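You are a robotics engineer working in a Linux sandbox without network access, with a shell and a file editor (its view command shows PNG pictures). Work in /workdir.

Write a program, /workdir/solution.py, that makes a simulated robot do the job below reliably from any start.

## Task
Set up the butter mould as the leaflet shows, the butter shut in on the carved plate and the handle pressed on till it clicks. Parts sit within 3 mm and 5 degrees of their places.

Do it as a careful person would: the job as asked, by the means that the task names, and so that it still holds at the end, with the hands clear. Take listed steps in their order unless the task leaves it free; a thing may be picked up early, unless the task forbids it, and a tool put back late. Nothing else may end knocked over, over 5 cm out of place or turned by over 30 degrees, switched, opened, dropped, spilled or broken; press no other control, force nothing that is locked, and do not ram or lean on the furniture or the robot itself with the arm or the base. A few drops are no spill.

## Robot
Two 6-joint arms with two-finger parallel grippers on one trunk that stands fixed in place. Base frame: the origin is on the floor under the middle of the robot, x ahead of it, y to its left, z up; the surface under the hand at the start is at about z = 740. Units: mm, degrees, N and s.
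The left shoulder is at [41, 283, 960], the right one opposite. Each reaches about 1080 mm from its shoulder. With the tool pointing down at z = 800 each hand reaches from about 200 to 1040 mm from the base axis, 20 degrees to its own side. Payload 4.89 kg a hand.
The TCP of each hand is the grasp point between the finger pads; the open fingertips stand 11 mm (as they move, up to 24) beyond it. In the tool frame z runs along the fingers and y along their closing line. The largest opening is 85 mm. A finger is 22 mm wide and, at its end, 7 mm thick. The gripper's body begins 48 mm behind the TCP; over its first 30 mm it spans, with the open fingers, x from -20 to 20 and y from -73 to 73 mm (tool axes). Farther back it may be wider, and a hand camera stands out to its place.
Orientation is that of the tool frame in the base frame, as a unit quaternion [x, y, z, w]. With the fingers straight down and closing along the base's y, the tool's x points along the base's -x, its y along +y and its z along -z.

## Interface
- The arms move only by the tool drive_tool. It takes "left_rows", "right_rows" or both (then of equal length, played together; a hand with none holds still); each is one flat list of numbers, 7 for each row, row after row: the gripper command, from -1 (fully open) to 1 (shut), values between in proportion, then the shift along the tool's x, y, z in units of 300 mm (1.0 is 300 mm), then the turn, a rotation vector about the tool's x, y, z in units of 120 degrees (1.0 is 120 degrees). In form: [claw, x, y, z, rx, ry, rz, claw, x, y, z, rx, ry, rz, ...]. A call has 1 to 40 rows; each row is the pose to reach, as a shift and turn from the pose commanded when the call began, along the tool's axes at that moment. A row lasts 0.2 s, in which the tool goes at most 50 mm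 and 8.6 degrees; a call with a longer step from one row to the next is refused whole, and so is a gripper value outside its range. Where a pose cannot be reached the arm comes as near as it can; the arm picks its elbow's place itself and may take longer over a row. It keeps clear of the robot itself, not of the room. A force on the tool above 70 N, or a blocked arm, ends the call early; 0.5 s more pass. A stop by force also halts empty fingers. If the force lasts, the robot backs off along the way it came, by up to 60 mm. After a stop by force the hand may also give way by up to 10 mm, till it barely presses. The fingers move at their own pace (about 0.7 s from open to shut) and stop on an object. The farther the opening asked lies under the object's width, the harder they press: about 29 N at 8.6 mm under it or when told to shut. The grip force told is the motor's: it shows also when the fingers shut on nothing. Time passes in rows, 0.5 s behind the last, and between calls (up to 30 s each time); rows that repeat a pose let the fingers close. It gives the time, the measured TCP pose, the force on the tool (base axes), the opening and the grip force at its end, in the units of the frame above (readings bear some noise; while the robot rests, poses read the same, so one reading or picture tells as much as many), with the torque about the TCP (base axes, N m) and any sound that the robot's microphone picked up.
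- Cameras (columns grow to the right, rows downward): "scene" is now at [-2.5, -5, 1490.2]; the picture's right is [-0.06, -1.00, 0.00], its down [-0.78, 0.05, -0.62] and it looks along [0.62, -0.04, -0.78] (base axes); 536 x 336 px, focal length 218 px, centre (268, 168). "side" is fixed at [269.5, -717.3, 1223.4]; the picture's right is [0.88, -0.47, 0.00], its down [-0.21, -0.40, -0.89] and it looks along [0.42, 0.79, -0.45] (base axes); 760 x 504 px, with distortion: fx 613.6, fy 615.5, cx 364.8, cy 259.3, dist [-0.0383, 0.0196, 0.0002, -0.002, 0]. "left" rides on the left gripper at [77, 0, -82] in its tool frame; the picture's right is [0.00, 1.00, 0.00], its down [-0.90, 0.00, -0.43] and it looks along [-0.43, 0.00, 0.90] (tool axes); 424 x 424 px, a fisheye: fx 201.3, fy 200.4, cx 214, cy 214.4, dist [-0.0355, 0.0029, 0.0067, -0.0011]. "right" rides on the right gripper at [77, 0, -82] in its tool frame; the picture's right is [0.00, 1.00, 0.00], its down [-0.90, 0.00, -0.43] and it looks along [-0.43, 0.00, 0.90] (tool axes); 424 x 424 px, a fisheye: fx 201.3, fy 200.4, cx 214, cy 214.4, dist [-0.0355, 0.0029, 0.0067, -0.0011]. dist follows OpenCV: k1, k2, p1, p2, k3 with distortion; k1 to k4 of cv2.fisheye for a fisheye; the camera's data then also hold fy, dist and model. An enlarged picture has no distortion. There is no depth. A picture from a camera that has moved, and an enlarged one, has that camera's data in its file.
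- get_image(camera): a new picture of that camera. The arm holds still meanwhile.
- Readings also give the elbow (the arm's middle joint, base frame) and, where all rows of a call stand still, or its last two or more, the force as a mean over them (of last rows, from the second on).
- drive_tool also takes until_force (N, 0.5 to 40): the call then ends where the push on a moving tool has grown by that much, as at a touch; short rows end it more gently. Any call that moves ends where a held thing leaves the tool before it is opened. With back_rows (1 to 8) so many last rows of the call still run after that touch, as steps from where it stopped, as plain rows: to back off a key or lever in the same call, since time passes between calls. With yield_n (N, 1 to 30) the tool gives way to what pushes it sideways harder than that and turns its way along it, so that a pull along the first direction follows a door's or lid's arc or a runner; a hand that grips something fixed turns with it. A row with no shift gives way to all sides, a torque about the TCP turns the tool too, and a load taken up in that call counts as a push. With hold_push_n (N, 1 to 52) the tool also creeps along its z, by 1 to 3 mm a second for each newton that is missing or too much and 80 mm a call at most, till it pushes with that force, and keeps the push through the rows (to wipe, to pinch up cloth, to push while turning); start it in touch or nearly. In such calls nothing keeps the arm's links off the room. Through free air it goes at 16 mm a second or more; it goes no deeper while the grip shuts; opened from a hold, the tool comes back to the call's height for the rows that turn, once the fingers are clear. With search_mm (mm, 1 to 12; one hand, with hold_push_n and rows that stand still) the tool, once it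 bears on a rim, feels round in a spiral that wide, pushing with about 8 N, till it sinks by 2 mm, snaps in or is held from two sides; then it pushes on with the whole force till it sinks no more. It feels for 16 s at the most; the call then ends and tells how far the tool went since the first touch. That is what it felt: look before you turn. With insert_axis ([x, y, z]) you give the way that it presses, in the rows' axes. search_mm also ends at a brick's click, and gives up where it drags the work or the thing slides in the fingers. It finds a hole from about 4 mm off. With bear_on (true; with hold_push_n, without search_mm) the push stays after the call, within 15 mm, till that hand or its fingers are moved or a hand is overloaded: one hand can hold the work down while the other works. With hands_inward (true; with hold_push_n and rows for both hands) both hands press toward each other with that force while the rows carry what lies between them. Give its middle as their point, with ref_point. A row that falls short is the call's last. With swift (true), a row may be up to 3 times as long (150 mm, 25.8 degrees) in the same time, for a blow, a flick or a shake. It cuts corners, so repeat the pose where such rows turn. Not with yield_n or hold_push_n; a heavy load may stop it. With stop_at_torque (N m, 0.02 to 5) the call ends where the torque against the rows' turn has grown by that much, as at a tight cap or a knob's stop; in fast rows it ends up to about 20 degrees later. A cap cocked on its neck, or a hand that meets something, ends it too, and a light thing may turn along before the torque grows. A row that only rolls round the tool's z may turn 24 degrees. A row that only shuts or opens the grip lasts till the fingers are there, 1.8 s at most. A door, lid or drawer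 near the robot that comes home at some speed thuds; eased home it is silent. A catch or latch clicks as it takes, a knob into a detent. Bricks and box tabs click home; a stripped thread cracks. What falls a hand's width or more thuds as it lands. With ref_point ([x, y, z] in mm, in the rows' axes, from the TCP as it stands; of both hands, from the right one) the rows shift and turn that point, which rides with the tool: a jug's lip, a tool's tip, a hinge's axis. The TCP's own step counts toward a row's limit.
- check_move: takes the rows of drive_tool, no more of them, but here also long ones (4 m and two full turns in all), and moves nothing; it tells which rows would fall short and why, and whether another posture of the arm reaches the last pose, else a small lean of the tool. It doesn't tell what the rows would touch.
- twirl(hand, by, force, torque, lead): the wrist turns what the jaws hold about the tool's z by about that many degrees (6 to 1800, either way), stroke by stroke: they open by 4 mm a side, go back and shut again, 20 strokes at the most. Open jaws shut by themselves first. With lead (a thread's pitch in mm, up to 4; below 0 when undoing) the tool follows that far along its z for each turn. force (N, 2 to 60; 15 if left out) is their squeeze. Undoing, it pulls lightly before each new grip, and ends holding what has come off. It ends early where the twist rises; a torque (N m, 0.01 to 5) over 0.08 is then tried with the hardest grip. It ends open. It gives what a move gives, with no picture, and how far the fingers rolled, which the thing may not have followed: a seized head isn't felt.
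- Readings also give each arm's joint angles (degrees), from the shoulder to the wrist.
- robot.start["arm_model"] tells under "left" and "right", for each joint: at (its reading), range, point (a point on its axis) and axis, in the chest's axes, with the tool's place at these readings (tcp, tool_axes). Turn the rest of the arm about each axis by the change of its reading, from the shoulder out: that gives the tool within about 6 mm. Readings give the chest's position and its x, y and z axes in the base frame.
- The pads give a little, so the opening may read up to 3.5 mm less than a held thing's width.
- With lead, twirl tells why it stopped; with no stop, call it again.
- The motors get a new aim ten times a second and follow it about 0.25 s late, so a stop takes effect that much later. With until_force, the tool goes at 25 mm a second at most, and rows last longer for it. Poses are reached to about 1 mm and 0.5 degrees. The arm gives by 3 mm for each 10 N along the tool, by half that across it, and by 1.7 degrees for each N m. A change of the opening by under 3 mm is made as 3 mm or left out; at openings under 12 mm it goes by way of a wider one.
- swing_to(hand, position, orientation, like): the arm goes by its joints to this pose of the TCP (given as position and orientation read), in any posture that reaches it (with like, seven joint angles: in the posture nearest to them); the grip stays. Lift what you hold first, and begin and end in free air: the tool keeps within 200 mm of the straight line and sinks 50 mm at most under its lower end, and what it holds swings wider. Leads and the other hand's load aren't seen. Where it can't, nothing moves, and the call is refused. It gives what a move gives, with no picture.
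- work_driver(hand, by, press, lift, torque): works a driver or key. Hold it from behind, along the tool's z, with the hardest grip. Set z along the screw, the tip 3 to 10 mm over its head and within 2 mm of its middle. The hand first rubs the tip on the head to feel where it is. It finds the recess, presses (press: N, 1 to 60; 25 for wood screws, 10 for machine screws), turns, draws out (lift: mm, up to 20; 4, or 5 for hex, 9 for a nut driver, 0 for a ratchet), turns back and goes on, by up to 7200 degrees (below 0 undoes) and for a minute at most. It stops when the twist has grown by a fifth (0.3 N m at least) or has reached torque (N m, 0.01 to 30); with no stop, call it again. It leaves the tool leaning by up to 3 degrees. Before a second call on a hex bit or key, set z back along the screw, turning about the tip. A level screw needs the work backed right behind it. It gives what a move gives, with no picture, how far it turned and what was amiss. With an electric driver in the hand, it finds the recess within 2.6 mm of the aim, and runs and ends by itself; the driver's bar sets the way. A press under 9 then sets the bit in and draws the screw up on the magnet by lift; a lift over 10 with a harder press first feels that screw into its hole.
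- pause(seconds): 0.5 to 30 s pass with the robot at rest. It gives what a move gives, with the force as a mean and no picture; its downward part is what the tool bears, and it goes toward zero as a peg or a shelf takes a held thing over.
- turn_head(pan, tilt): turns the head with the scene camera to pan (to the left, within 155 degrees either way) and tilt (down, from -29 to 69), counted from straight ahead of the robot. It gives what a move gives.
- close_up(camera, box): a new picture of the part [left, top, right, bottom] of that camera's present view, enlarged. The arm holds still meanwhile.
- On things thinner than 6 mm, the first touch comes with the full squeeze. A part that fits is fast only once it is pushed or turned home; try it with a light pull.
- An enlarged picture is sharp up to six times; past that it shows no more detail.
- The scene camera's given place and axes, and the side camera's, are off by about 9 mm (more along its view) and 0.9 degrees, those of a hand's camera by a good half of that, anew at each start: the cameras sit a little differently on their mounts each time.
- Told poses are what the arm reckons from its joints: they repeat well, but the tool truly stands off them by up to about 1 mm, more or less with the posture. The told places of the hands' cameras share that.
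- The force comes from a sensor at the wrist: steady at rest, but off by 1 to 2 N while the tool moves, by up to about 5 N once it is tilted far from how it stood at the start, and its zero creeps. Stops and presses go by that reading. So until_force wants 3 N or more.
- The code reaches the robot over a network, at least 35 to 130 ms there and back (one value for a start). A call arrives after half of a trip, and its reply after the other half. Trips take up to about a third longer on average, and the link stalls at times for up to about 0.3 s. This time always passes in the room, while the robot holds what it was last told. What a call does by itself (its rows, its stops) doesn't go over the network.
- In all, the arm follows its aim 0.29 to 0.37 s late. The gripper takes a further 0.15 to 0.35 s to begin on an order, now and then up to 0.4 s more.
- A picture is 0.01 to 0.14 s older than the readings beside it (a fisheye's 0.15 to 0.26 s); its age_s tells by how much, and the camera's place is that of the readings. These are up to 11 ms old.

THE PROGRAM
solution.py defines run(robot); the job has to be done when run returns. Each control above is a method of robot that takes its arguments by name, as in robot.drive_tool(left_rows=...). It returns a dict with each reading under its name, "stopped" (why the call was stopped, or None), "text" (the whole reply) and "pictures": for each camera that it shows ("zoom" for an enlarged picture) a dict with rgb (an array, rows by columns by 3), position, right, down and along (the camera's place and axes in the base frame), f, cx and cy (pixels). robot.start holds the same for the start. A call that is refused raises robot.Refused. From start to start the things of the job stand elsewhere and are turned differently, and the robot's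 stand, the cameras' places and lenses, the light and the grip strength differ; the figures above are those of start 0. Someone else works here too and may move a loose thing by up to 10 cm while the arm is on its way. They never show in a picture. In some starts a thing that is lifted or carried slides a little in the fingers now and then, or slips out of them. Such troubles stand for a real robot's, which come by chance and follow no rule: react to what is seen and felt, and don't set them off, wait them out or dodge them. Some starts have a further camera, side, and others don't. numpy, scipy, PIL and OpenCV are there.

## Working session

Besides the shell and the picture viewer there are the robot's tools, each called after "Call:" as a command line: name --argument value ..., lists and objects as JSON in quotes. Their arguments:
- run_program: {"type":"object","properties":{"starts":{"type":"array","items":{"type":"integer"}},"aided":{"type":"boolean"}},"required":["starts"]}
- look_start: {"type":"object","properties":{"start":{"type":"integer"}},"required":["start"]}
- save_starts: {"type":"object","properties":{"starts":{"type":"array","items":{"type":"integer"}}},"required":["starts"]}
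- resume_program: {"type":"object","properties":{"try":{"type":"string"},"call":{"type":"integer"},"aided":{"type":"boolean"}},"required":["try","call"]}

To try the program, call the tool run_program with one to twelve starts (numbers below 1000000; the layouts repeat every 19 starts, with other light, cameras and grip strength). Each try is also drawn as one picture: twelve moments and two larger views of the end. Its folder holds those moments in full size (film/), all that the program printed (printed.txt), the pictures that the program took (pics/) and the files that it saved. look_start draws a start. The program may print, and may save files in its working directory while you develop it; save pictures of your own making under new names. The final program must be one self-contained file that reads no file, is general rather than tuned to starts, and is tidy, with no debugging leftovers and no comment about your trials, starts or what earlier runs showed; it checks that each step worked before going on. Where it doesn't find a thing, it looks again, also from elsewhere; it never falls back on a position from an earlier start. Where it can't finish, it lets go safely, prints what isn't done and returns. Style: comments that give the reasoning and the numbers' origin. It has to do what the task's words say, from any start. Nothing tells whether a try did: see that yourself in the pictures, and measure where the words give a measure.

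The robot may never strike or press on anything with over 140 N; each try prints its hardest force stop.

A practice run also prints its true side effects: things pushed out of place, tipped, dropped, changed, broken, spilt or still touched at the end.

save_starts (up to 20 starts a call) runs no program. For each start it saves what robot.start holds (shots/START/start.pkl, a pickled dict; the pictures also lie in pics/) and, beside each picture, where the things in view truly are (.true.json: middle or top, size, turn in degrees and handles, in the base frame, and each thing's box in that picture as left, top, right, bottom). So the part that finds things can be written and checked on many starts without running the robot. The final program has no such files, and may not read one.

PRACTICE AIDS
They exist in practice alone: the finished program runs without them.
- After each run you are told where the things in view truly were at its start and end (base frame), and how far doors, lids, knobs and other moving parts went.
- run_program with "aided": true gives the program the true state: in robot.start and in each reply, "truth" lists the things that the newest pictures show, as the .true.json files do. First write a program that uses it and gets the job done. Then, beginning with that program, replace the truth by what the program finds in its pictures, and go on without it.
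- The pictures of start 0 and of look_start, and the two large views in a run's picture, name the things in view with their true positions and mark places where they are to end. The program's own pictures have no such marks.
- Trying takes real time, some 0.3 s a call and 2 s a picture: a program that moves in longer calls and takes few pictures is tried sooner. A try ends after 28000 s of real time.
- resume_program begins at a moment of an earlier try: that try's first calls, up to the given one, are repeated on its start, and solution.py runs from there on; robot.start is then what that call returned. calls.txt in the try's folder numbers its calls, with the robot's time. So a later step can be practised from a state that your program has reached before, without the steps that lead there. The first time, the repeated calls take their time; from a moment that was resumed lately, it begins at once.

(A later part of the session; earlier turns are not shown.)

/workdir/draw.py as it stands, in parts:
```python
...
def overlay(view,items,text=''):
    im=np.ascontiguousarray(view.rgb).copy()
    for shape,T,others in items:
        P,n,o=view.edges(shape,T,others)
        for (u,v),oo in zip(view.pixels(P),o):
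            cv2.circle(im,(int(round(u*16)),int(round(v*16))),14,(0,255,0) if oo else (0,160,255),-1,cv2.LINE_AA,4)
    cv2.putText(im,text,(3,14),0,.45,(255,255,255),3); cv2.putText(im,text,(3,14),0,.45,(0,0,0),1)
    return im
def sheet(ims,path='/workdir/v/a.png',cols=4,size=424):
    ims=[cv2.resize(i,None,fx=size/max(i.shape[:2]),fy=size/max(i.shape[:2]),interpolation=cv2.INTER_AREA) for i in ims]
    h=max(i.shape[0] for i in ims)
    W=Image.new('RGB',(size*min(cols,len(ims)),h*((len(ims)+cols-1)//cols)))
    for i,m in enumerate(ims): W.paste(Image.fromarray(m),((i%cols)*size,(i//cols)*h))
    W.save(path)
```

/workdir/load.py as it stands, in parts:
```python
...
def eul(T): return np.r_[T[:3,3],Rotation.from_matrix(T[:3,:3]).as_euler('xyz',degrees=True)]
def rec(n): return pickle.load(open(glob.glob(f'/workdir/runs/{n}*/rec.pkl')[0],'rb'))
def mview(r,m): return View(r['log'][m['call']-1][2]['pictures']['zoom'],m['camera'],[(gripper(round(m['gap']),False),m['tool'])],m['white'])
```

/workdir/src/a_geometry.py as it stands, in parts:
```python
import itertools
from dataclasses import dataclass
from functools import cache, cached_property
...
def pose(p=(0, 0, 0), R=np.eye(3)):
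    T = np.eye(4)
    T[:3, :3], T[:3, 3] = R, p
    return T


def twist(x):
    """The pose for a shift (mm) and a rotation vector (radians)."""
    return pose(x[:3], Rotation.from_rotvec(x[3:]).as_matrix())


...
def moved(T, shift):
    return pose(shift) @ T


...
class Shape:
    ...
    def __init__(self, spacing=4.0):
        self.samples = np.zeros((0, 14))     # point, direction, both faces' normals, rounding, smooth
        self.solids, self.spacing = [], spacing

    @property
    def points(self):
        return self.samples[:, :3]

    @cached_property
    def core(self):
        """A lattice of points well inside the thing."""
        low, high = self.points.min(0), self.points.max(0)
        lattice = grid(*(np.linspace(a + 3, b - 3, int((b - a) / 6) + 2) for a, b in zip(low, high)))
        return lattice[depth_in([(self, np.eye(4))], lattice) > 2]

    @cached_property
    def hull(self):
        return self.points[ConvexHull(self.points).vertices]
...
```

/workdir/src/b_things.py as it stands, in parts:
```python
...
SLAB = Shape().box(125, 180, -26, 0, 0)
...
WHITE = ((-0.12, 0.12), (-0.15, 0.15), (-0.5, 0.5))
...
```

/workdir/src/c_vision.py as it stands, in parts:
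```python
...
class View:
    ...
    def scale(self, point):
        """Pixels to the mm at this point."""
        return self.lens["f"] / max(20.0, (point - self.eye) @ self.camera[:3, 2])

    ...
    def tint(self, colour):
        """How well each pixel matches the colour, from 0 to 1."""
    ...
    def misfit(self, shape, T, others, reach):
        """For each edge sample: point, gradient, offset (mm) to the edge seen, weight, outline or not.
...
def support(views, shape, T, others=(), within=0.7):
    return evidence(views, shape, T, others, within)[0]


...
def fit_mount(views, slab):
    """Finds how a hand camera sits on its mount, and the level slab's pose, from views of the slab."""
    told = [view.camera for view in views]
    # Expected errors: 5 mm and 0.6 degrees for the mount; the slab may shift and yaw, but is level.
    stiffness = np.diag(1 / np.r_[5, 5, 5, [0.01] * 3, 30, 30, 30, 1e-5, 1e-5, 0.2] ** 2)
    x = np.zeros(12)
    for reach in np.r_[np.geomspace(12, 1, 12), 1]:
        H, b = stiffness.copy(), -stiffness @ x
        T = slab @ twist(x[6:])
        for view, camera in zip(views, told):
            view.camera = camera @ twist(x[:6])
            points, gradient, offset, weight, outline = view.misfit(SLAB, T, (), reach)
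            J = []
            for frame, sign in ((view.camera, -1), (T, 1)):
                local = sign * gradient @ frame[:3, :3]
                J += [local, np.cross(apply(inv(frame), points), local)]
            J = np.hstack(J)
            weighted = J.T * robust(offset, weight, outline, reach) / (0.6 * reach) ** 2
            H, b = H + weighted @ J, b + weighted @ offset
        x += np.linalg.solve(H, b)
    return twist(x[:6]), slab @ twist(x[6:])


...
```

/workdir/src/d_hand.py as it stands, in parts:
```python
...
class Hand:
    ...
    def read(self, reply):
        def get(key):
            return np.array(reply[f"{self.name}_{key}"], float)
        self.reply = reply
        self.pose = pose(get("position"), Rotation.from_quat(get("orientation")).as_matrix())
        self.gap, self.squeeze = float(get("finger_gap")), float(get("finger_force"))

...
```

```bash
cd /workdir && cat src/d_hand.py src/e_plan.py
```

```text
# ---------------------------------------------------------------- one hand

class Trouble(Exception):
    """A step that did not work."""


class Stopped(Trouble):
    """A move that the robot broke off."""


class Arm:
    """The arm's kinematics, to tell beforehand whether a pose can be held with room to spare."""

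    def __init__(self, start, name):
        model = start["arm_model"][name]
        chest = pose(start["chest position"], np.array(start["chest axes"]).T)
        used = np.linalg.norm(model["axis"], axis=1) > 0.5
        self.axes = unit(np.array(model["axis"])[used] @ chest[:3, :3].T)
        self.points = apply(chest, model["point"])[used]
        self.tool = chest @ pose(model["tcp"], Rotation.from_matrix(np.array(model["tool_axes"]).T).as_matrix())
        self.at, self.limits = np.array(model["at"])[used], np.array(model["range"])[used]
        self.known = {}

    def forward(self, angles):
        """The tool's pose, and each joint's point and axis."""
        T, points, axes = np.eye(4), [], []
        turns = Rotation.from_rotvec(self.axes * np.radians(angles - self.at)[:, None]).as_matrix()
        for point, axis, R in zip(self.points, self.axes, turns):
            points.append(apply(T, point))
            axes.append(T[:3, :3] @ axis)
            T = T @ pose(point - R @ point, R)
        return T @ self.tool, np.array(points), np.array(axes)

    def solve(self, goal):
        """Joint angles for the goal in the posture of the start, or None."""
        angles = self.at
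        for target in line(self.tool, goal, 150, 30) + [goal] * 6:
            T, points, axes = self.forward(angles)
            error = np.r_[(target - T)[:3, 3] / 300, untwist(target @ inv(T))[3:]]
            J = np.c_[np.cross(axes, T[:3, 3] - points) / 300, axes].T
            angles = angles + np.degrees(np.linalg.solve(J.T @ J + 1e-3 * np.eye(6), J.T @ error))
        return angles if np.linalg.norm(error) < 0.005 else None

    def knuckles(self, goal):
        """Middles of the wrist's housings with the tool at the goal; None if that is out of easy reach."""
        key = tuple(np.round(np.r_[goal[:3, 3] / 6, goal[:3, 1] * 20, goal[:3, 2] * 20]))
            self.known[key], angles = None, self.solve(goal)
            # 12 degrees short of a straight elbow leave 6 mm of reach to spare.
            if (angles is not None and 25 < angles[4] < 155
                    and (angles > self.limits[:, 0] + 12).all() and (angles < self.limits[:, 1] - 12).all()):
                T, points, axes = self.forward(angles)
                wrist = points[4] + axes[4] * ((points[5] - points[4]) @ axes[4])
                self.known[key] = np.array([0.25 * points[2] + 0.75 * points[3], points[3], points[4], wrist])


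class Hand:
    """One arm with its gripper and camera."""

    def __init__(self, robot, name):
        self.robot, self.name = robot, name
        self.side = 1 if name == "left" else -1
        self.arm = Arm(robot.start, name)
        self.read(robot.start)
        self.aim, self.claw, self.at_rest = self.pose, -1.0, True
        self.lens = robot.start["pictures"][name]
        self.told_mount = inv(self.pose) @ pose(self.lens["position"], camera_axes(self.lens))
        self.mount, self.white = self.told_mount, None

    def read(self, reply):
        def get(key):
            return np.array(reply[f"{self.name}_{key}"], float)
        self.reply = reply
        self.pose = pose(get("position"), Rotation.from_quat(get("orientation")).as_matrix())
        self.gap, self.squeeze = float(get("finger_gap")), float(get("finger_force"))

    def rows(self, poses):
        """The rows for these poses; they count from the pose last commanded."""
        steps = [untwist(inv(self.aim) @ T) for T in poses]
        return [float(v) for x in steps for v in (self.claw, *x[:3] / 300, *np.degrees(x[3:]) / 120)]

    def drive(self, poses, **options):
        """Runs through the poses; tells whether something stopped the hand on the way."""
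        self.at_rest = False
        while poses:
            # A call takes 40 rows, and a rotation vector is only of use well under half a turn.
            count = next((i for i, T in enumerate(poses[:40]) if apart(self.aim, T)[1] > 150), 40)
            batch, poses = poses[:count], poses[count:]
            self.read(self.robot.drive_tool(**{f"{self.name}_rows": self.rows(batch)}, **options))
            if self.reply["stopped"]:
                self.aim = self.pose
                return True
            self.aim = batch[-1]
        return False

    def can_follow(self, *goals):
        """Asks the robot, which also knows where its own body and its other arm are."""
        poses = [T for a, b in zip((self.aim, *goals), goals) for T in line(a, b, 300, 50)]
        try:
            return "fall short" not in self.robot.check_move(**{f"{self.name}_rows": self.rows(poses)})["text"]
        except self.robot.Refused:
            return True

    def go(self, *goals, step=45.0, rest=True):
        """A move through free air; with rest, the arm stands still enough for a picture at its end."""
        poses, start = [], self.aim
        for goal in goals:
            poses += line(start, goal, step) + [goal]        # the repeat keeps it from cutting the corner
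            start = goal
        if self.drive(poses + poses[-1:] * (2 if rest else 0)):
            raise Stopped(f"the {self.name} hand was stopped on its way ({self.reply['stopped']})")
        distance, degrees = apart(self.pose, self.aim)
        if distance > 12 or degrees > 5:
            self.aim = self.pose
            raise Trouble(f"the {self.name} hand could not get to its place")
        if rest:
            # The arm ignores up to 1 mm of its aim; more than that is an error left by a stop.
            self.aim = self.aim @ twist(untwist(inv(self.aim) @ self.pose) * (1 if distance > 1 else 0.5))
            self.at_rest = True

    def feel(self, goal, newtons, step=4.0):
        """Goes toward the goal till it meets this force; tells whether it was stopped."""
        return self.drive(line(self.aim, goal, step), until_force=newtons)

    def ask(self, gap):
        """Sets the opening that the fingers take with the next move."""
        self.claw = float(np.clip(1 - 2 * gap / 85, -1, 1))

    def grip(self, gap):
        self.ask(gap)
        # The first finger to touch may nudge the thing, which the robot takes for losing it.
        for _ in range(3):
            if not self.drive([self.aim]):
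                break

    def holds(self):
        """Whether something is between the fingers; the thinnest part is 10 mm."""
        return self.gap > 5 and self.squeeze > 0.9

    def settle(self):
        """Lets the arm come to rest, as a picture is up to 0.26 s older than its readings."""
        if not self.at_rest:
            self.read(self.robot.pause(seconds=0.5))
            self.at_rest = True

    def view(self, points, mount=None):
        """An enlarged picture that takes in these points."""
        self.settle()
        mount = self.mount if mount is None else mount
        pixels = project(self.lens, self.pose @ mount, points)
        # Past 60 degrees off the axis an undistorted picture is stretched beyond use.
        size = np.array(self.lens["rgb"].shape[1::-1])
        low = np.clip(pixels.min(0), 0.1 * size, 0.8 * size)
        high = np.clip(pixels.max(0), low + 0.1 * size, 0.9 * size)
        picture = self.robot.close_up(camera=self.name, box=[int(v) for v in (*low, *high)])["pictures"]["zoom"]
        # The camera's axes are told ten times finer than the tool's.
        tool = pose(self.pose[:3, 3], camera_axes(picture) @ self.told_mount[:3, :3].T)
        self.pose = tool
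        return View(picture, tool @ mount, [(gripper(round(self.gap), False), tool)], self.white)


# ---------------------------------------------------------------- planning

APPROACH = 50       # mm back along the fingers for the last look before a grip; the deepest grip is 30
LIFT = 30           # mm straight up after a grip, which clears the racks
HOVER = 22          # mm over the first possible touch, in case the part has slid down in the fingers


class Room:
    """The (shape, pose) things that a hand and its load have to keep clear of."""

    def __init__(self, things):
        self.things = things
        self.clouds = [apply(T, shape.points) for shape, T in things]
        self.bounds = [(cloud.min(0) - (6, 6, 200), cloud.max(0) + 6) for cloud in self.clouds]

    def touches(self, shape, T, margin):
        """Convex solids overlap only where an edge of one runs through the other."""
        cloud = apply(T, shape.points)
        low, high = cloud.min(0) - margin, cloud.max(0) + margin
        for thing, theirs, (a, b) in zip(self.things, self.clouds, self.bounds):
            if (a < high).all() and (b > low).all():
                mine = cloud[((cloud > a - margin) & (cloud < b + margin)).all(1)]
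                theirs = theirs[((theirs > low) & (theirs < high)).all(1)]
                if (depth_in([thing], mine) > -margin).any() or (depth_in([(shape, T)], theirs) > -margin).any():
                    return True
        return False

    def admits(self, hand, T):
        """Whether the arm reaches the pose with its wrist (62 mm about each housing) in free air."""
        knuckles = hand.arm.knuckles(T)
        return knuckles is not None and depth_in(self.things, knuckles).max() < -62 - 10

    def route(self, hand, goal, gap, load=()):
        """Waypoints to the goal, as low as is safe, since what slips out should not fall far."""
        def free(a, b):
            poses = [T for T in line(a, b, 15, 6) if min(apart(T, end)[0] for end in (hand.aim, goal)) > 20]
            return not any(self.touches(gripper(gap), T, 10)
                           or any(self.touches(shape, T @ H, 14) for shape, H in load) for T in poses)

        def aloft(T, z, inward):
            """Over T; nearer to the shoulder where the arm is too short for that."""
            way = unit((hand.arm.points[1] - T[:3, 3]) * (1, 1, 0))
            tries = (moved(T, (z - T[2, 3]) * Z + d * way) for d in range(inward, 200, 10))
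            return next((U for U in tries if hand.arm.knuckles(U) is not None), T)

        if not load and free(hand.aim, goal):
            return [goal]
        for rise, inward in itertools.product(range(0, 260, 20), (0, 60)):
            z = max(hand.aim[2, 3], goal[2, 3]) + rise
            way = [aloft(hand.aim, z, inward), aloft(goal, z, inward), goal]
            if all(free(a, b) for a, b in zip([hand.aim] + way, way)):
                return way
        raise Trouble(f"the {hand.name} hand has no clear way")


@cache
def grasps(kind):
    """The ways to hold a part: tool poses in its frame, the widths, and a cost for a poor hold."""
    shape = kind.shape
    pad = grid(np.linspace(-9.6, 9.6, 8), [0], np.arange(-1, -34, -2.0))       # each point stands for 5.5 mm2
    tools, widths, costs = [], [], []
    for (axis, width, middle), degrees in itertools.product(kind.grips, range(0, 360, 5)):
        x = turn(axis, degrees) @ X
        R = np.c_[x, axis, np.cross(x, axis)]
        across, deep = np.abs(shape.points @ R).max(0)[[0, 2]]
        tips = grid(np.arange(-(across // 8), across // 8 + 1) * 8, [middle],
                    np.arange(-(deep // 2), deep // 2 + 1) * 2) @ R.T
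        points = tips[:, None] + pad @ R.T
        on_faces = (depth_in([(shape, pose(side * (width / 2 - 1.2) * axis))], points.reshape(-1, 3)) > 0
                    for side in (-1, 1))
        touch = np.logical_and(*on_faces).reshape(len(tips), -1)
        for tip, spots, on in zip(tips, points, touch):
            area = 5.5 * on.sum()
            if area > 55 and not on[pad[:, 2] < -30].any():
                # A hold far from the centre of mass lets the part turn between the pads.
                lever = np.linalg.norm(np.cross(spots[on].mean(0) - shape.core.mean(0), axis))
                spare = (tip - spots[on].mean(0)) @ R[:, 2]
                G = pose(tip - tip_reach(width) * R[:, 2], R)
                tools += [G, G @ pose(R=turn(Z, 180))]
                widths += 2 * [width]
                costs += 2 * [2 * np.exp(-area / 200) + (lever / (15 if kind.soft else 50)) ** 2 - spare / 200]
    return np.array(tools), np.array(widths), np.array(costs)


def steps_to_upright(kind, up):
    """How many times a part with this side up has to be set down before it stands as in the mould.

    The fingers can't span its length, so it is only ever turned about y or z, a quarter at a time."""
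    if (abs(up[2]) if kind.soft else up[2]) > 0.75:
        return 0
    return 1 if (up[2] > -0.5 if kind.round else abs(up[0]) > 0.75) else 2


def backed(T, distance):
    return T @ pose((0, 0, -distance))


def yaw_of(T):
    return lean_and_yaw(T[:3, :3])[1]


@dataclass
class Transfer:
    """One pick and place. Its purpose is to "seat" the part, to "turn" it over or to "fetch" it nearer."""
    hand: Hand
    purpose: str
    pick: np.ndarray     # the tool's pose
    held: np.ndarray     # the part's pose in the tool's frame
    goal: np.ndarray     # the part's pose
    width: float         # of the part between the pads, once they lie flat on it
    span: float          # of the part along the closing line, as it lies
    opening: int


class Planner:
    """Finds the cheapest transfers that take a part at pose T to its seat, or a step toward that."""

    def __init__(self, kind, T, seat, room, spots):
        self.kind, self.T, self.seat, self.room, self.spots = kind, T, seat, room, spots

    def options(self):
        """(cost, the part's pose, the tool's in its frame, width, purpose, side up at the goal)."""
        kind, shape = self.kind, self.kind.shape
        steps = steps_to_upright(kind, self.T[2, :3])
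        aims = [("seat", up, 0) for up in ([Z, -Z] if kind.soft else [Z])]
        aims += [("turn", up, 2.5 + 2.5 * steps_to_upright(kind, up))
                 for up in ([Z, unit(X + 0.1 * Z), unit(0.1 * Z - X)] if kind.round else [Z, -Z, X, -X])
                 if steps_to_upright(kind, up) < steps]
        # At the end of the arm's reach the pads may have to meet the part askew; that is good for a fetch only.
        variants = ([(self.T @ pose(R=spin), 0) for spin in kind.likenesses()] if kind.round
                    else [(self.T, roll) for roll in range(-32, 33, 8)])
        found = []
        for (T, roll), width in itertools.product(variants, {grip[1] for grip in kind.grips}):
            tools, widths, poor = grasps(kind)
            tools, poor = tools[widths == width], poor[widths == width]
            tools[:, :3] = Rotation.from_rotvec(np.radians(roll) * tools[:, :3, 0]).as_matrix() @ tools[:, :3]

            def lean(up, lift):
                """The tool's lean with this side of the part up; endless where it would be in the table."""
                local = up @ tools[:, :3]
                lowest = local[:, 3] + (local[:, :3] @ gripper(width + 10).hull.T).min(1)
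                clear = (lowest + lift > (shape.points @ up).min() + 0.8) & (np.abs(local[:, 1]) < 0.6)
                return np.where(clear, np.degrees(np.arccos(np.clip(-local[:, 2], -1, 1))), np.inf)

            picking = lean(T[2, :3], 0)
            # With the camera toward the robot the wrist is in the middle of its range.
            base = poor + abs(roll) / 10 + 0.5 * (picking / 30) ** 2 + 0.15 * tools[:, :3, 0] @ T[0, :3]
            for purpose, up, extra in ([] if roll else aims) + [("fetch", T[2, :3], 3 + 2.5 * steps)]:
                placing = lean(up, 0)
                cost = base + extra + (1.5 if purpose == "seat" else 0.3) * (placing / 30) ** 2
                usable = (picking < 63) & (placing < (41 if purpose == "seat" else 63))
                found += [(cost[i], T, tools[i], width, purpose, up) for i in np.flatnonzero(usable)]
        return sorted(found, key=lambda option: option[0])

    def goals(self, hand, purpose, up, G, width, start):
        """Poses of the part in which this hand, holding it by G, can set it down; the handiest first."""
        kind = self.kind
        if purpose == "seat":
            seats = (self.seat @ pose(R=R) for R in kind.likenesses())
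            groups = [[T for T in seats if T[2, :3] @ up > 0.9]]
            fall, hover = kind.fall, kind.entry + HOVER
        else:
            foot = (kind.shape.points @ up).min()
            groups = ([pose(spot - foot * Z, turn(Z, a) @ swing(up, Z)) for a in range(0, 360, 30)]
                      for spot in self.spots[:8])
            fall, hover = 0, HOVER
        for group in groups:
            for T in sorted(group, key=lambda T: abs(yaw_of(T @ G)) + 0.6 * abs(yaw_of(T @ G) - yaw_of(start))):
                place = moved(T @ G, fall * Z)
                if (not any(self.room.touches(gripper(width + 14), backed(place, d), 0.7) for d in (0, 25))
                        and all(self.room.admits(hand, U) for U in (place, moved(T @ G, hover * Z)))):
                    yield T

    def transfers(self, hands):
        itself = Room([(self.kind.shape, self.T)])
        for _, T, G, width, purpose, up in self.options():
            pick = T @ G
            span = width + np.ptp(self.kind.shape.points @ G[:3, 1]) - np.ptp(self.kind.shape.points @ G[:3, 1].round())
            openings = [opening for opening in (min(85, round(span) + 24), round(span) + 10) if opening <= 85]
            opening = next((o for o in openings
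                            if not any(self.room.touches(gripper(o), backed(pick, d), 0.7) for d in (0, 25, 50))), None)
            if opening is None or itself.touches(gripper(round(span) + 2), pick, -0.5):
                continue
            for hand in hands:
                if all(self.room.admits(hand, U) for U in (pick, backed(pick, APPROACH), moved(pick, LIFT * Z))):
                    for goal in itertools.islice(self.goals(hand, purpose, up, G, width, pick), 2):
                        yield Transfer(hand, purpose, pick, inv(G), goal, width, span, opening)
```

```bash
cd /workdir && cat src/f_job.py devrun.py harness.py exp5.py load.py draw.py t8.py build.py
```

```text
# ---------------------------------------------------------------- the job

@dataclass(eq=False)
class Part:
    kind: Kind
    seat: np.ndarray             # in the slab's frame
    T: np.ndarray = None         # where it was last seen
    done: bool = False


def square(centre, radius):
    return centre + grid((-radius, radius), (-radius, radius), (0,))


class Job:
    def __init__(self, robot):
        self.robot = robot
        self.hands = [Hand(robot, "left"), Hand(robot, "right")]
        self.parts = [Part(kind, seat) for kind, seat in STEPS]
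        self.slab, self.fixed, self.busy = None, {}, None

    # ---- moving about

    def things(self, without=None):
        return list(self.fixed.values()) + [(part.kind.shape, part.T) for part in self.parts
                                            if part.T is not None and part is not without]

    def travel(self, hand, goal, part=None, held=None):
        """Takes the hand to the goal, with the part that it holds, once the other hand is out of the way."""
        if self.busy not in (None, hand):
            self.park(self.busy)
        self.busy = hand
        gap = round(max(hand.gap, 42.5 * (1 - hand.claw)))
        load = [(part.kind.shape, held)] if part else []
        for last in (False, False, True):
            try:
                way = Room(self.things(part)).route(hand, goal, gap, load)
                return hand.go(*way, step=25 if part and part.kind.soft else 45)
            except Stopped:
                # The robot also reports a loss when the thing only slides a little.
                if part and not hand.holds():
                    part.T = hand.pose @ held
                    raise Trouble(f"the {part.kind.name} slipped out of the fingers") from None
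                if last or "left the tool" not in hand.reply["stopped"]:
                    raise

    def park(self, hand):
        """High up before its own shoulder, a hand is clear of the table and of the other arm's work."""
        self.busy = None
        self.travel(hand, pose((450, hand.side * 400, 1100), DOWN))
        self.busy = None

    def hands_for(self, point):
        """Both hands, the one on that side first; in the middle the one that is already out."""
        return sorted(self.hands, key=lambda hand: -hand.side * point[1] - 150 * (hand is self.busy))

    # ---- looking

    def look(self, centre, radius, hands=None, bearings=(-35, 35)):
        """Pictures of the square about the centre, from above and from each of these bearings."""
        room, views = Room(self.things()), []
        count = int(np.ceil(radius / 170))
        middles = (2 * np.arange(count) + 1 - count) * radius / count
        tiles = [square(centre + offset, radius / count + (25 if count == 1 else 60))
                 for offset in grid(middles, middles, (0,))]
        for bearing in bearings:
            # 15 degrees of pitch swing the fingers out of the picture; more of it lengthens the reach.
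            for rise, yaw, pitch, hand in itertools.product((0, 50, 110), (bearing, bearing / 3), (15, 30),
                                                            hands or self.hands_for(centre)):
                R = tool_down(yaw, pitch)
                eye = centre + (140 + radius + rise) * (turn(Z, yaw) @ (-np.tan(np.radians(pitch + 13)), 0, 1))
                T = pose(eye - R @ hand.mount[:3, 3], R)
                if room.admits(hand, T) and not room.touches(gripper(85), T, 25):
                    hand.ask(85)
                    self.travel(hand, T)
                    views += [hand.view(tile) for tile in tiles]
                    break
        return views

    def slab_guesses(self):
        """Where the slab may be by the head camera; if it isn't there, the head looks about."""
        for head in (None, (0, 55), (30, 50), (-30, 50)):
            if head:
                self.robot.turn_head(pan=head[0], tilt=head[1])
            picture = self.robot.get_image(camera="scene")["pictures"]["scene"]
            view = View(picture, pose(picture["position"], camera_axes(picture)))
            # The table is at about 740, and the slab lies on a board of 12 mm.
            yield from candidates([view], MARBLE_SLAB, (650, 0), 450, [752], MARBLE_SLAB.rests)[:2]

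    def find_slab(self):
        """Finds the slab, and by it how each hand's camera sits on its mount and what it takes for white."""
        for guess in self.slab_guesses():
            views = self.look(guess[:3, 3], 160, bearings=(0,))
            for rough in candidates(views, MARBLE_SLAB, guess[:3, 3], 80, [752], MARBLE_SLAB.rests)[:1]:
                rough = rough if rough[0, 0] > 0 else rough @ pose(R=turn(Z, 180))
                slab = fit(views, SLAB, rough, freedom=(10, 10, 3, 0.5, 0.5, 5), reach=6)
                if support(views, SLAB, slab, within=2) > 0.6:
                    self.furnish(pose(slab[:3, 3], turn(Z, np.degrees(np.arctan2(slab[1, 0], slab[0, 0])))))
                    if all(self.calibrate(hand) for hand in sorted(self.hands, key=lambda h: h is not self.busy)):
                        return
        raise Trouble("the slab was not found")

    def calibrate(self, hand):
        """Three yaws part the camera's shift from its tilt. Over the slab, its flanks can't mislead the fit."""
        views = []
        for yaw, pitch, height in ((75 * hand.side, -25, 190), (0, 12, 150), (-75 * hand.side, 12, 170)):
            R = tool_down(yaw, pitch)
            eye = self.slab[:3, 3] + (-30, -40 * np.sin(np.radians(yaw)), height)
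            self.travel(hand, pose(eye - R @ hand.told_mount[:3, 3], R))
            views.append(hand.view(SLAB.around(self.slab, 15), hand.told_mount))
        error, slab = fit_mount(views, self.slab)
        if support(views, SLAB, slab) < 0.8:
            return False
        marble = apply(slab, grid((-50, 50), np.arange(-80, 81, 4), (0,)))
        hand.white = np.median(np.vstack([sample(view.rgb, view.pixels(marble)[None])[0] for view in views]), 0)
        hand.mount = hand.told_mount @ error
        self.furnish(slab)
        return True

    def furnish(self, slab):
        """The slab and, till they have been looked at, the places to expect board, leaflet and counter."""
        self.slab = slab
        self.fixed = {name: (shape, slab @ pose((x, y, z))) for name, shape, x, y, z in (
            ("slab", SLAB, 0, 0, 0), ("table", TABLE, 0, 0, TABLE_Z), ("board", BOARD, 50, 0, TABLE_Z),
            ("leaflet", LEAFLET, 270, 0, TABLE_Z), ("counter", COUNTER, 370, -628, TABLE_Z))}

    def survey(self, bearings=(-35, 35)):
        """Pictures of the whole table, each half by the hand on its side."""
        return [view for hand in sorted(self.hands, key=lambda hand: hand is not self.busy)
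                for view in self.look(apply(self.slab, (40, hand.side * 110, BOARD_Z)), 300, [hand], bearings)]

    def take_stock(self):
        """Where everything is; the parts are looked at closely when their turn comes."""
        views = self.survey()
        for name, reach, yaws in (("board", 60, (-3, 0, 3)), ("leaflet", 110, range(-12, 13, 3)), ("counter", 50, (0,))):
            shape, expected = self.fixed[name]
            _, T = max((slide(views, shape, expected @ pose(R=turn(Z, yaw)), (), (X, Y), reach, 5) for yaw in yaws),
                       key=lambda pair: pair[0])
            T = fit(views, shape, T, freedom=(9, 9, 0.1, 0.02, 0.02, 3), reach=6)
            if support(views, shape, T, within=2.5) > 0.35:
                self.fixed[name] = (shape, T)
        for part in self.parts:
            rests = part.kind.rests[:1] if part.kind in RACKS else part.kind.rests
            part.T = self.search(part, views, apply(self.slab, (40, 0, 0)), 330, (TABLE_Z, BOARD_Z), rests)
            if part.T is not None and part.kind in RACKS:
                under = pose((*part.T[:2, 3], self.slab[2, 3] + BOARD_Z), swing(part.T[:3, 2], Z) @ part.T[:3, :3])
                self.fixed[part] = (RACKS[part.kind], under)

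    def search(self, part, views, centre, radius, levels, rests, ruled_out=()):
        T = locate(views, part.kind, centre, radius, self.slab[2, 3] + np.array(levels), self.things(part),
                   rests, ruled_out)
        if T is not None and part.kind.round:
            # Its spin can't be seen; the grips count on a level y axis.
            y = unit(np.cross(Z, T[:3, 2] + 1e-3 * X))
            y = unit(y - (y @ T[:3, 2]) * T[:3, 2])
            T = pose(T[:3, 3], np.c_[np.cross(y, T[:3, 2]), y, T[:3, 2]])
        return T

    def find(self, part):
        """Looks at the part closely. If it is not where it was: around there, then over the whole table."""
        kind, ruled_out = part.kind, []
        # What has slipped may lie on the table, the board, a rack, the slab or the walls, or lean on them.
        levels = (TABLE_Z, BOARD_Z, BOARD_Z + 12, 0, 56)
        leaning = [(turn(Y, b) @ turn(X, a), 360) for a in range(0, 360, 45) for b in (0, 45) if b or a % 90]
        last = None if part.T is None else np.r_[part.T[:2, 3], self.slab[2, 3] + BOARD_Z]
        if part.T is not None and not could_lie(kind.shape, part.T, self.things(part)):
            part.T = None
        rounds = [(150, (-35, 35), kind.rests), (None, (-35, 35), kind.rests),
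                  (150, (-75, 0, 75), kind.rests + leaning), (None, (-60, 5, 60), kind.rests + leaning)]
        for radius, bearings, rests in [(0, (-35, 35), kind.rests)] + rounds:
            if radius and last is not None:
                part.T = self.search(part, self.look(last, radius, None, bearings), last, radius, levels, rests, ruled_out)
            elif radius is None:
                middle = apply(self.slab, (40, 0, 0))
                part.T = self.search(part, self.survey(bearings), middle, 330, levels[:3], rests, ruled_out)
            if part.T is not None:
                rough, size = part.T, np.linalg.norm(kind.shape.points, axis=1).max()
                views = self.look(rough[:3, 3], size, None, bearings)
                foot = apply(rough, kind.shape.points)[:, 2].min() - self.slab[2, 3]
                near = [level for level in levels if abs(level - foot) < 15] or [foot]
                part.T = self.search(part, views, rough[:3, 3], 25, near, rests)
                if part.T is not None and support(views, kind.shape, part.T, self.things(part)) > 0.62:
                    return views
                part.T = None
                if radius != 0:
                    ruled_out.append(rough[:3, 3])
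        raise Trouble(f"the {kind.name} was not found")
def eul(T): return np.r_[T[:3,3],Rotation.from_matrix(T[:3,:3]).as_euler('xyz',degrees=True)]
np.set_printoptions(precision=2,suppress=True,linewidth=200)
_view=Hand.view
def view(self,*a,**k):
    v=_view(self,*a,**k); self.robot.marks.append(dict(tag=self.robot.tag,call=len(self.robot.log),camera=v.camera,tool=v.hand[0][1],gap=self.gap,white=self.white,name=self.name)); return v
Hand.view=view
def run(robot):
    import harness
    robot=harness.Rec(robot); robot.tag=''
    try: job(robot)
    except Exception:
        import traceback; print(traceback.format_exc())
    robot.save()
"""dev only: records every call"""
import pickle, time, traceback, numpy as np
class Rec:
    def __init__(s,robot):
        s.r=robot; s.start=robot.start; s.Refused=robot.Refused; s.log=[]; s.marks=[]; s.truth={}
        s.note(robot.start)
    def note(s,r):
        for t in r.get('truth') or []: s.truth.setdefault(t['name'],[]).append(t)
    def __getattr__(s,name):
        f=getattr(s.r,name)
        def call(**kw):
            r=f(**kw); s.log.append((name,kw,r)); s.note(r)
            if name in('drive_tool','pause'):
                extra=[l for l in r['text'].split('\n') if not l.startswith(('left','right','clock','chest','head'))]
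                if extra: print('   [%d] %s'%(len(s.log),' | '.join(extra)[:260]))
            return r
        return call
    def save(s):
        pickle.dump(dict(start=s.start,log=s.log,marks=s.marks),open('rec.pkl','wb'))
def job(robot):
    j=Job(robot)
    for h in j.hands: j.park(h)
    robot.tag='slab'; j.find_slab()
    robot.tag='survey'; j.survey()
    robot.marks.append(dict(tag='state',slab=j.slab))
    print('ok',len(robot.log))
import pickle,time,glob,sys
for f in sorted(glob.glob('/workdir/src/*.py')): exec(open(f).read())
from draw import *
np.set_printoptions(precision=2,suppress=True,linewidth=200)
def eul(T): return np.r_[T[:3,3],Rotation.from_matrix(T[:3,:3]).as_euler('xyz',degrees=True)]
def rec(n): return pickle.load(open(glob.glob(f'/workdir/runs/{n}*/rec.pkl')[0],'rb'))
def mview(r,m): return View(r['log'][m['call']-1][2]['pictures']['zoom'],m['camera'],[(gripper(round(m['gap']),False),m['tool'])],m['white'])
import numpy as np, cv2
from PIL import Image
def overlay(view,items,text=''):
    im=np.ascontiguousarray(view.rgb).copy()
    for shape,T,others in items:
        P,n,o=view.edges(shape,T,others)
        for (u,v),oo in zip(view.pixels(P),o):
            cv2.circle(im,(int(round(u*16)),int(round(v*16))),14,(0,255,0) if oo else (0,160,255),-1,cv2.LINE_AA,4)
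    cv2.putText(im,text,(3,14),0,.45,(255,255,255),3); cv2.putText(im,text,(3,14),0,.45,(0,0,0),1)
    return im
def sheet(ims,path='/workdir/v/a.png',cols=4,size=424):
    ims=[cv2.resize(i,None,fx=size/max(i.shape[:2]),fy=size/max(i.shape[:2]),interpolation=cv2.INTER_AREA) for i in ims]
    h=max(i.shape[0] for i in ims)
    W=Image.new('RGB',(size*min(cols,len(ims)),h*((len(ims)+cols-1)//cols)))
    for i,m in enumerate(ims): W.paste(Image.fromarray(m),((i%cols)*size,(i//cols)*h))
    W.save(path)
exec(open('load.py').read())
import json
def truth(s):
    d={}
    for f in glob.glob(f'shots/{s}/pics/*.true.json'):
        j=json.load(open(f)); j=j if isinstance(j,list) else j.get('things',j)
        for t in j: d[t['name']]=t
    return d
for s in range(19):
    st=pickle.load(open(f'shots/{s}/start.pkl','rb')); p=st['pictures']['scene']
    v=View(p,pose(p['position'],camera_axes(p))); t=time.time()
    c=candidates([v],MARBLE_SLAB,(650,0),450,[752])
    S=np.array(truth(s)['grooved marble slab']['centre'])
    print(s,(eul(c[0])[[0,1,5]]-np.r_[S[:2],0]).round(),(eul(c[1])[[0,1,5]]-np.r_[S[:2],0]).round(),round(time.time()-t,1))
import sys,glob
extra=sys.argv[1:]
s=''.join(open(f).read() for f in sorted(glob.glob('/workdir/src/*.py')))
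if extra: s+="\nimport sys; sys.path.insert(0,'/workdir')\n"+''.join(open(f).read() for f in extra)
open('/workdir/solution.py','w').write(s)
```

```bash
cd /workdir && cat > t9.py <<'E'
exec(open('load.py').read())
r=rec('021_start5')
print(len(r['marks']))
ims=[]
for m in r['marks'][:12]:
    v=mview(r,m); print(m['call'],m['name'],eul(m['tool']))
    ims.append(overlay(v,[],str(m['call'])))
sheet(ims)
E
python3 t9.py; tail -20 runs/021_start5/printed.txt
```

```text
56
5 left [ 664.3    98.9  1018.6  -179.89   14.71 -179.75]
7 left [ 711.9    98.2   861.   -179.81  -24.67 -105.26]
9 left [ 794.8   102.7   862.9  -179.61   12.07 -179.65]
11 left [ 726.8    51.7   883.   -179.85   12.06  105.06]
14 right [713.8  107.   864.4  179.96 -24.96 105.04]
16 right [ 794.3   102.3   865.9  -179.86   12.23  179.93]
18 right [ 726.9   149.    885.5   179.86   12.19 -105.04]
21 left [ 637.5    99.3  1018.2   179.91   14.86  179.97]
23 left [ 713.5    97.7   861.1  -179.84  -24.97 -105.41]
25 left [ 796.9   102.1   863.3  -179.89   12.17 -179.75]
27 left [ 729.2    50.9   883.6  -179.86   11.9   104.89]
30 right [ 713.6   105.6   862.9  -179.89  -24.92  105.07]
Traceback (most recent call last):
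  File "solution.py", line 1214, in run
    try: job(robot)
         ~~~^^^^^^^
  File "solution.py", line 1221, in job
    robot.tag='slab'; j.find_slab()
                      ~~~~~~~~~~~^^
  File "solution.py", line 1116, in find_slab
    raise Trouble("the slab was not found")
<run_path>.Trouble: the slab was not found
```

View /workdir/v/a.png

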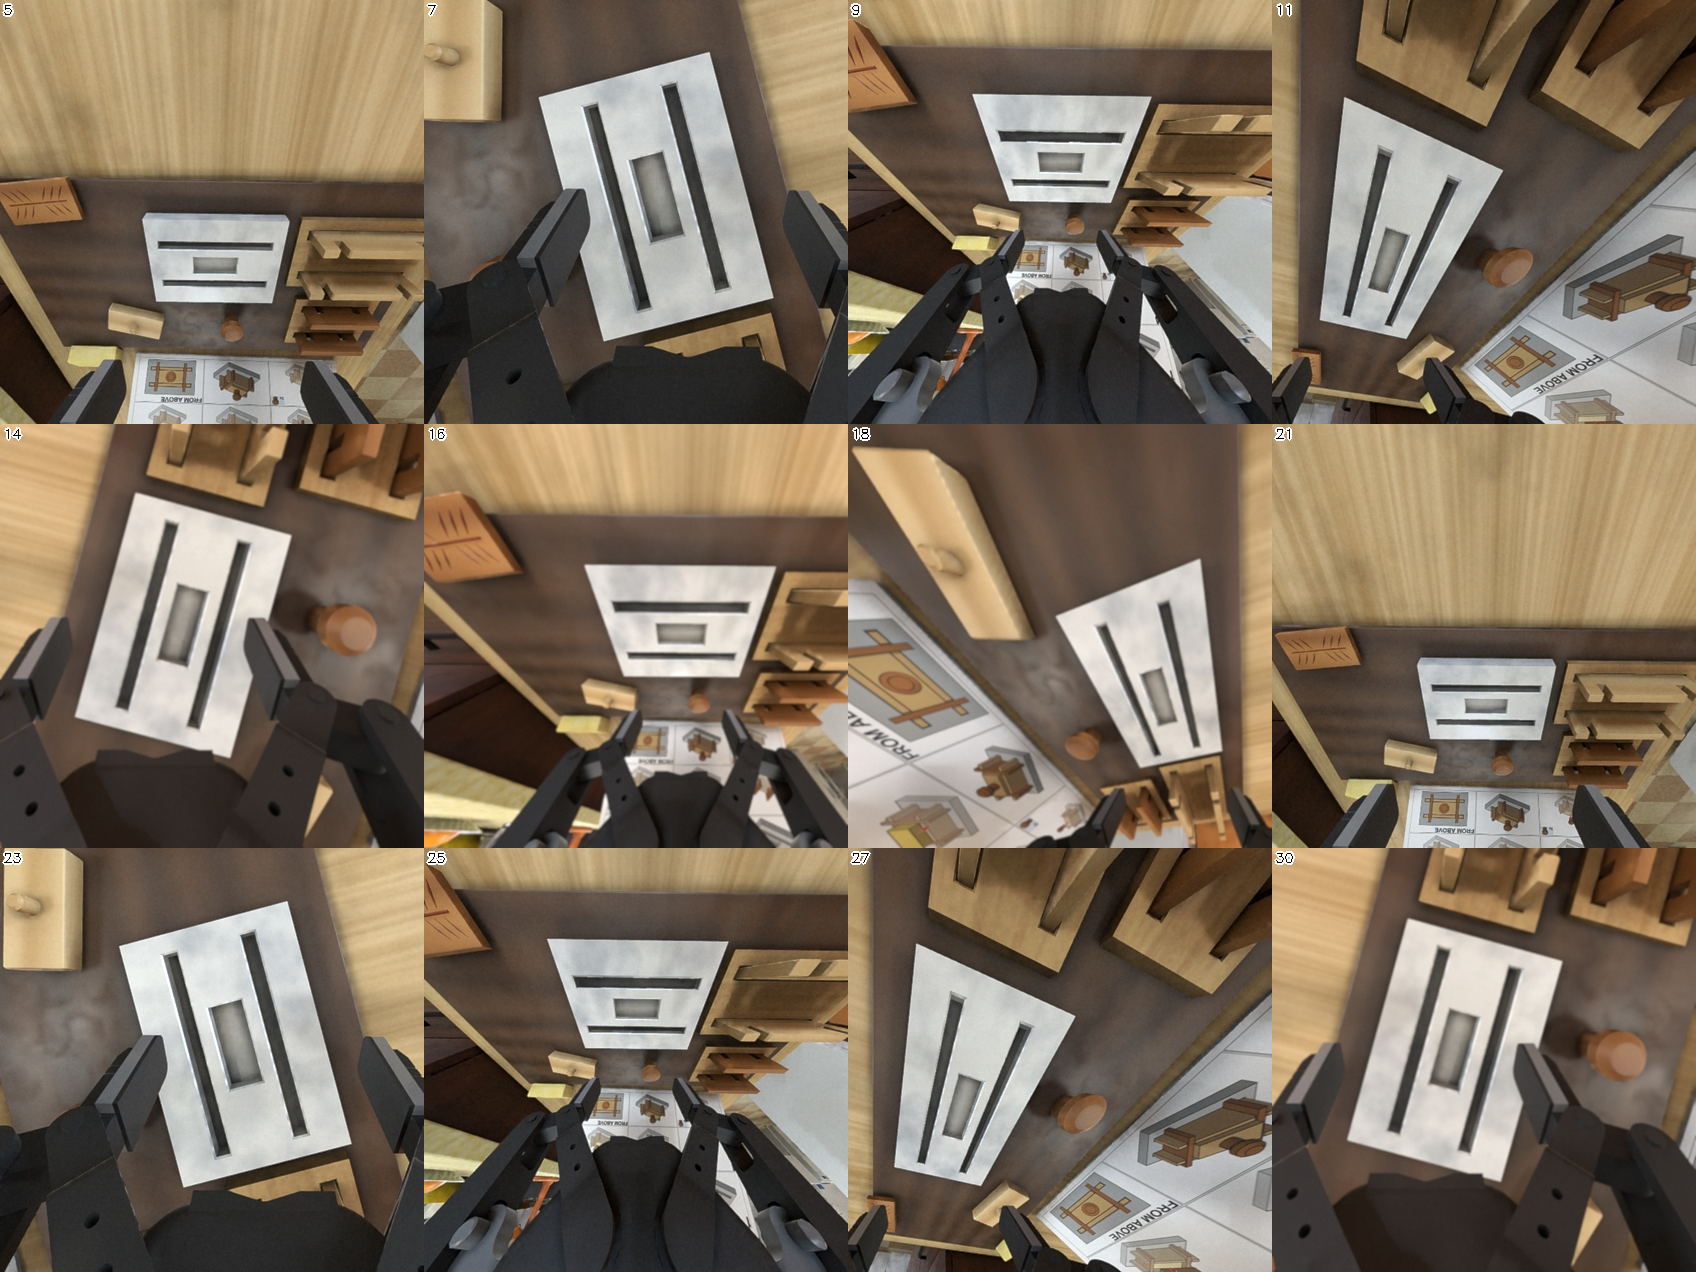

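```bash
cd /workdir && cat > t9.py <<'E'
exec(open('load.py').read())
r=rec('021_start5')
ims=[]
slab=pose((735,100,778))
for k in (1,4):
    views=[mview(r,m) for m in r['marks'][k:k+3]]
    err,S=fit_mount(views,slab)
    print(eul(err),eul(S),support(views,SLAB,S),[support([v],SLAB,S) for v in views])
    for v in views:
        _,_,off,w,o=v.misfit(SLAB,S,(),1.4); print('  ',len(off),o.sum(),np.percentile(np.abs(off[o]),[50,90]),w[o].mean(),v.scale(S[:3,3]))
        ims.append(overlay(v,[(SLAB,S,())]))
sheet(ims,cols=3,size=560)
E
python3 t9.py
```

```text
[-0.63  2.09  1.29  0.1   0.19 -0.57] [734.23 101.41 777.48   0.     0.     0.11] 1.0 [np.float64(1.0), np.float64(1.0), np.float64(1.0)]
   107 107 [0.06 0.23] 1.0 1.4095817354433693
   152 152 [0.1  0.38] 1.0 0.7212825067961977
   152 152 [0.05 0.13] 1.0 0.948533462049614
[-1.09  2.11 -5.56  0.03  0.36  0.63] [734.93 103.19 783.68   0.     0.    -0.94] 0.48747105752268144 [np.float64(0.6823873808889678), np.float64(0.3545689582824707), np.float64(0.4934210526315789)]
   99 99 [0.09 1.1 ] 0.7077555 1.3927395345275886
   152 152 [0.83 2.84] 0.38699555 0.8800614243816679
   152 152 [0.2  2.28] 0.5001893 0.9433941347244149
```

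View /workdir/v/a.png

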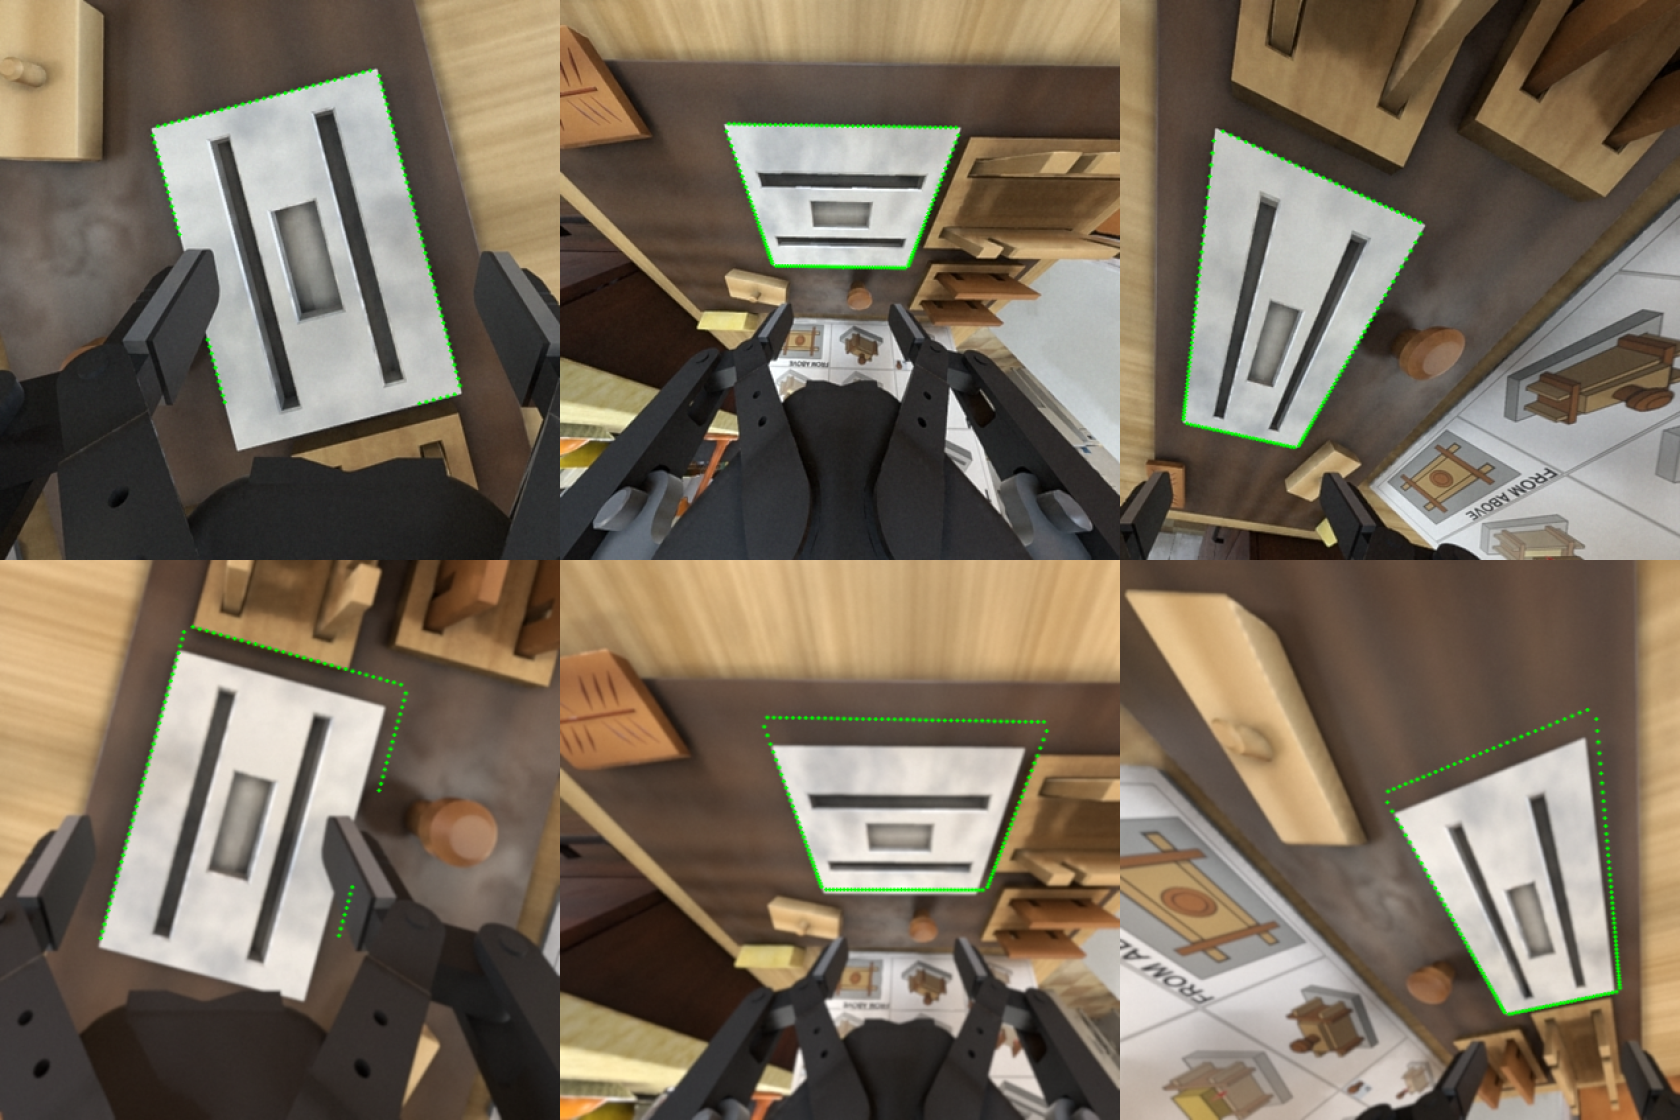

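```bash
cd /workdir && python3 - <<'E'
import re
p='src/c_vision.py'; s=open(p).read()
s=s.replace('''    @cached_property
    def unhindered(self):''','''    def only(self, colour):
        """The same view with no edges but those about this colour."""
        view = copy.copy(self)
        view.image, view.fields = cv2.merge([100 * self.tint(colour)] * 3), {}
        return view

    @cached_property
    def unhindered(self):''')
s=s.replace('''    told = [view.camera for view in views]
''','''    told, masks = [view.camera for view in views], [view.only(WHITE) for view in views]
''')
s=s.replace('''    for reach in np.r_[np.geomspace(12, 1, 12), 1]:
        H, b = stiffness.copy(), -stiffness @ x
        T = slab @ twist(x[6:])
        for view, camera in zip(views, told):
''','''    for reach in np.r_[np.geomspace(45, 1, 18), 1]:
        H, b = stiffness.copy(), -stiffness @ x
        T = slab @ twist(x[6:])
        # From afar the edges of the racks would pass for the slab's, so at first only white counts.
        for view, camera in zip(masks if reach > 5 else views, told):
''')
open(p,'w').write(s)
p='src/a_geometry.py'; s=open(p).read()
s=s.replace('import itertools\n','import copy\nimport itertools\n')
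open(p,'w').write(s)
E
cat > t9.py <<'E'
exec(open('load.py').read())
ims=[]
for n,slab in (('021_start5',pose((735,100,778))),('021_start1',None)):
  r=rec(n)
  if slab is None: slab=r['marks'][-1]['slab']
  for k in (1,4):
   for d in ((0,0,0),(12,-10,8),(-10,12,-8)):
    views=[mview(r,m) for m in r['marks'][k:k+3]]
    err,S=fit_mount(views,moved(slab,d))
    print(eul(err),eul(S),support(views,SLAB,S))
   for v in views:
        ims.append(cv2.merge([np.uint8(v.tint(WHITE)*255)]*3))
sheet(ims,cols=6,size=280)
E
python3 t9.py
```

```text
[-0.63  2.09  1.29  0.1   0.18 -0.57] [734.23 101.41 777.48   0.     0.     0.11] 1.0
[-0.63  2.09  1.29  0.1   0.18 -0.57] [734.23 101.41 777.48   0.     0.     0.11] 1.0
[-0.63  2.09  1.29  0.1   0.18 -0.57] [734.23 101.41 777.48   0.     0.     0.11] 1.0
[  1.97  -4.14 -15.65   0.07   0.44  -0.32] [734.78  99.97 779.48   0.    -0.     0.05] 1.0
[  1.97  -4.15 -15.64   0.07   0.44  -0.32] [734.79  99.98 779.47   0.    -0.     0.05] 1.0
[  1.97  -4.15 -15.64   0.06   0.44  -0.32] [734.79  99.98 779.47   0.    -0.     0.05] 1.0
[3.36 0.06 3.39 0.01 0.31 0.14] [684.63 -49.74 778.3    0.     0.    -0.07] 1.0
[3.36 0.06 3.38 0.01 0.31 0.14] [684.63 -49.74 778.3    0.     0.    -0.07] 1.0
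[3.36 0.06 3.38 0.01 0.31 0.14] [684.63 -49.74 778.3    0.     0.    -0.07] 1.0
[ 3.44 -0.71 -1.78  0.17 -0.11  0.04] [684.67 -49.72 778.69   0.     0.     0.01] 1.0
[ 3.44 -0.71 -1.78  0.17 -0.11  0.04] [684.67 -49.72 778.69   0.     0.     0.01] 1.0
[ 3.44 -0.71 -1.78  0.17 -0.11  0.04] [684.67 -49.72 778.69   0.     0.     0.01] 1.0
```

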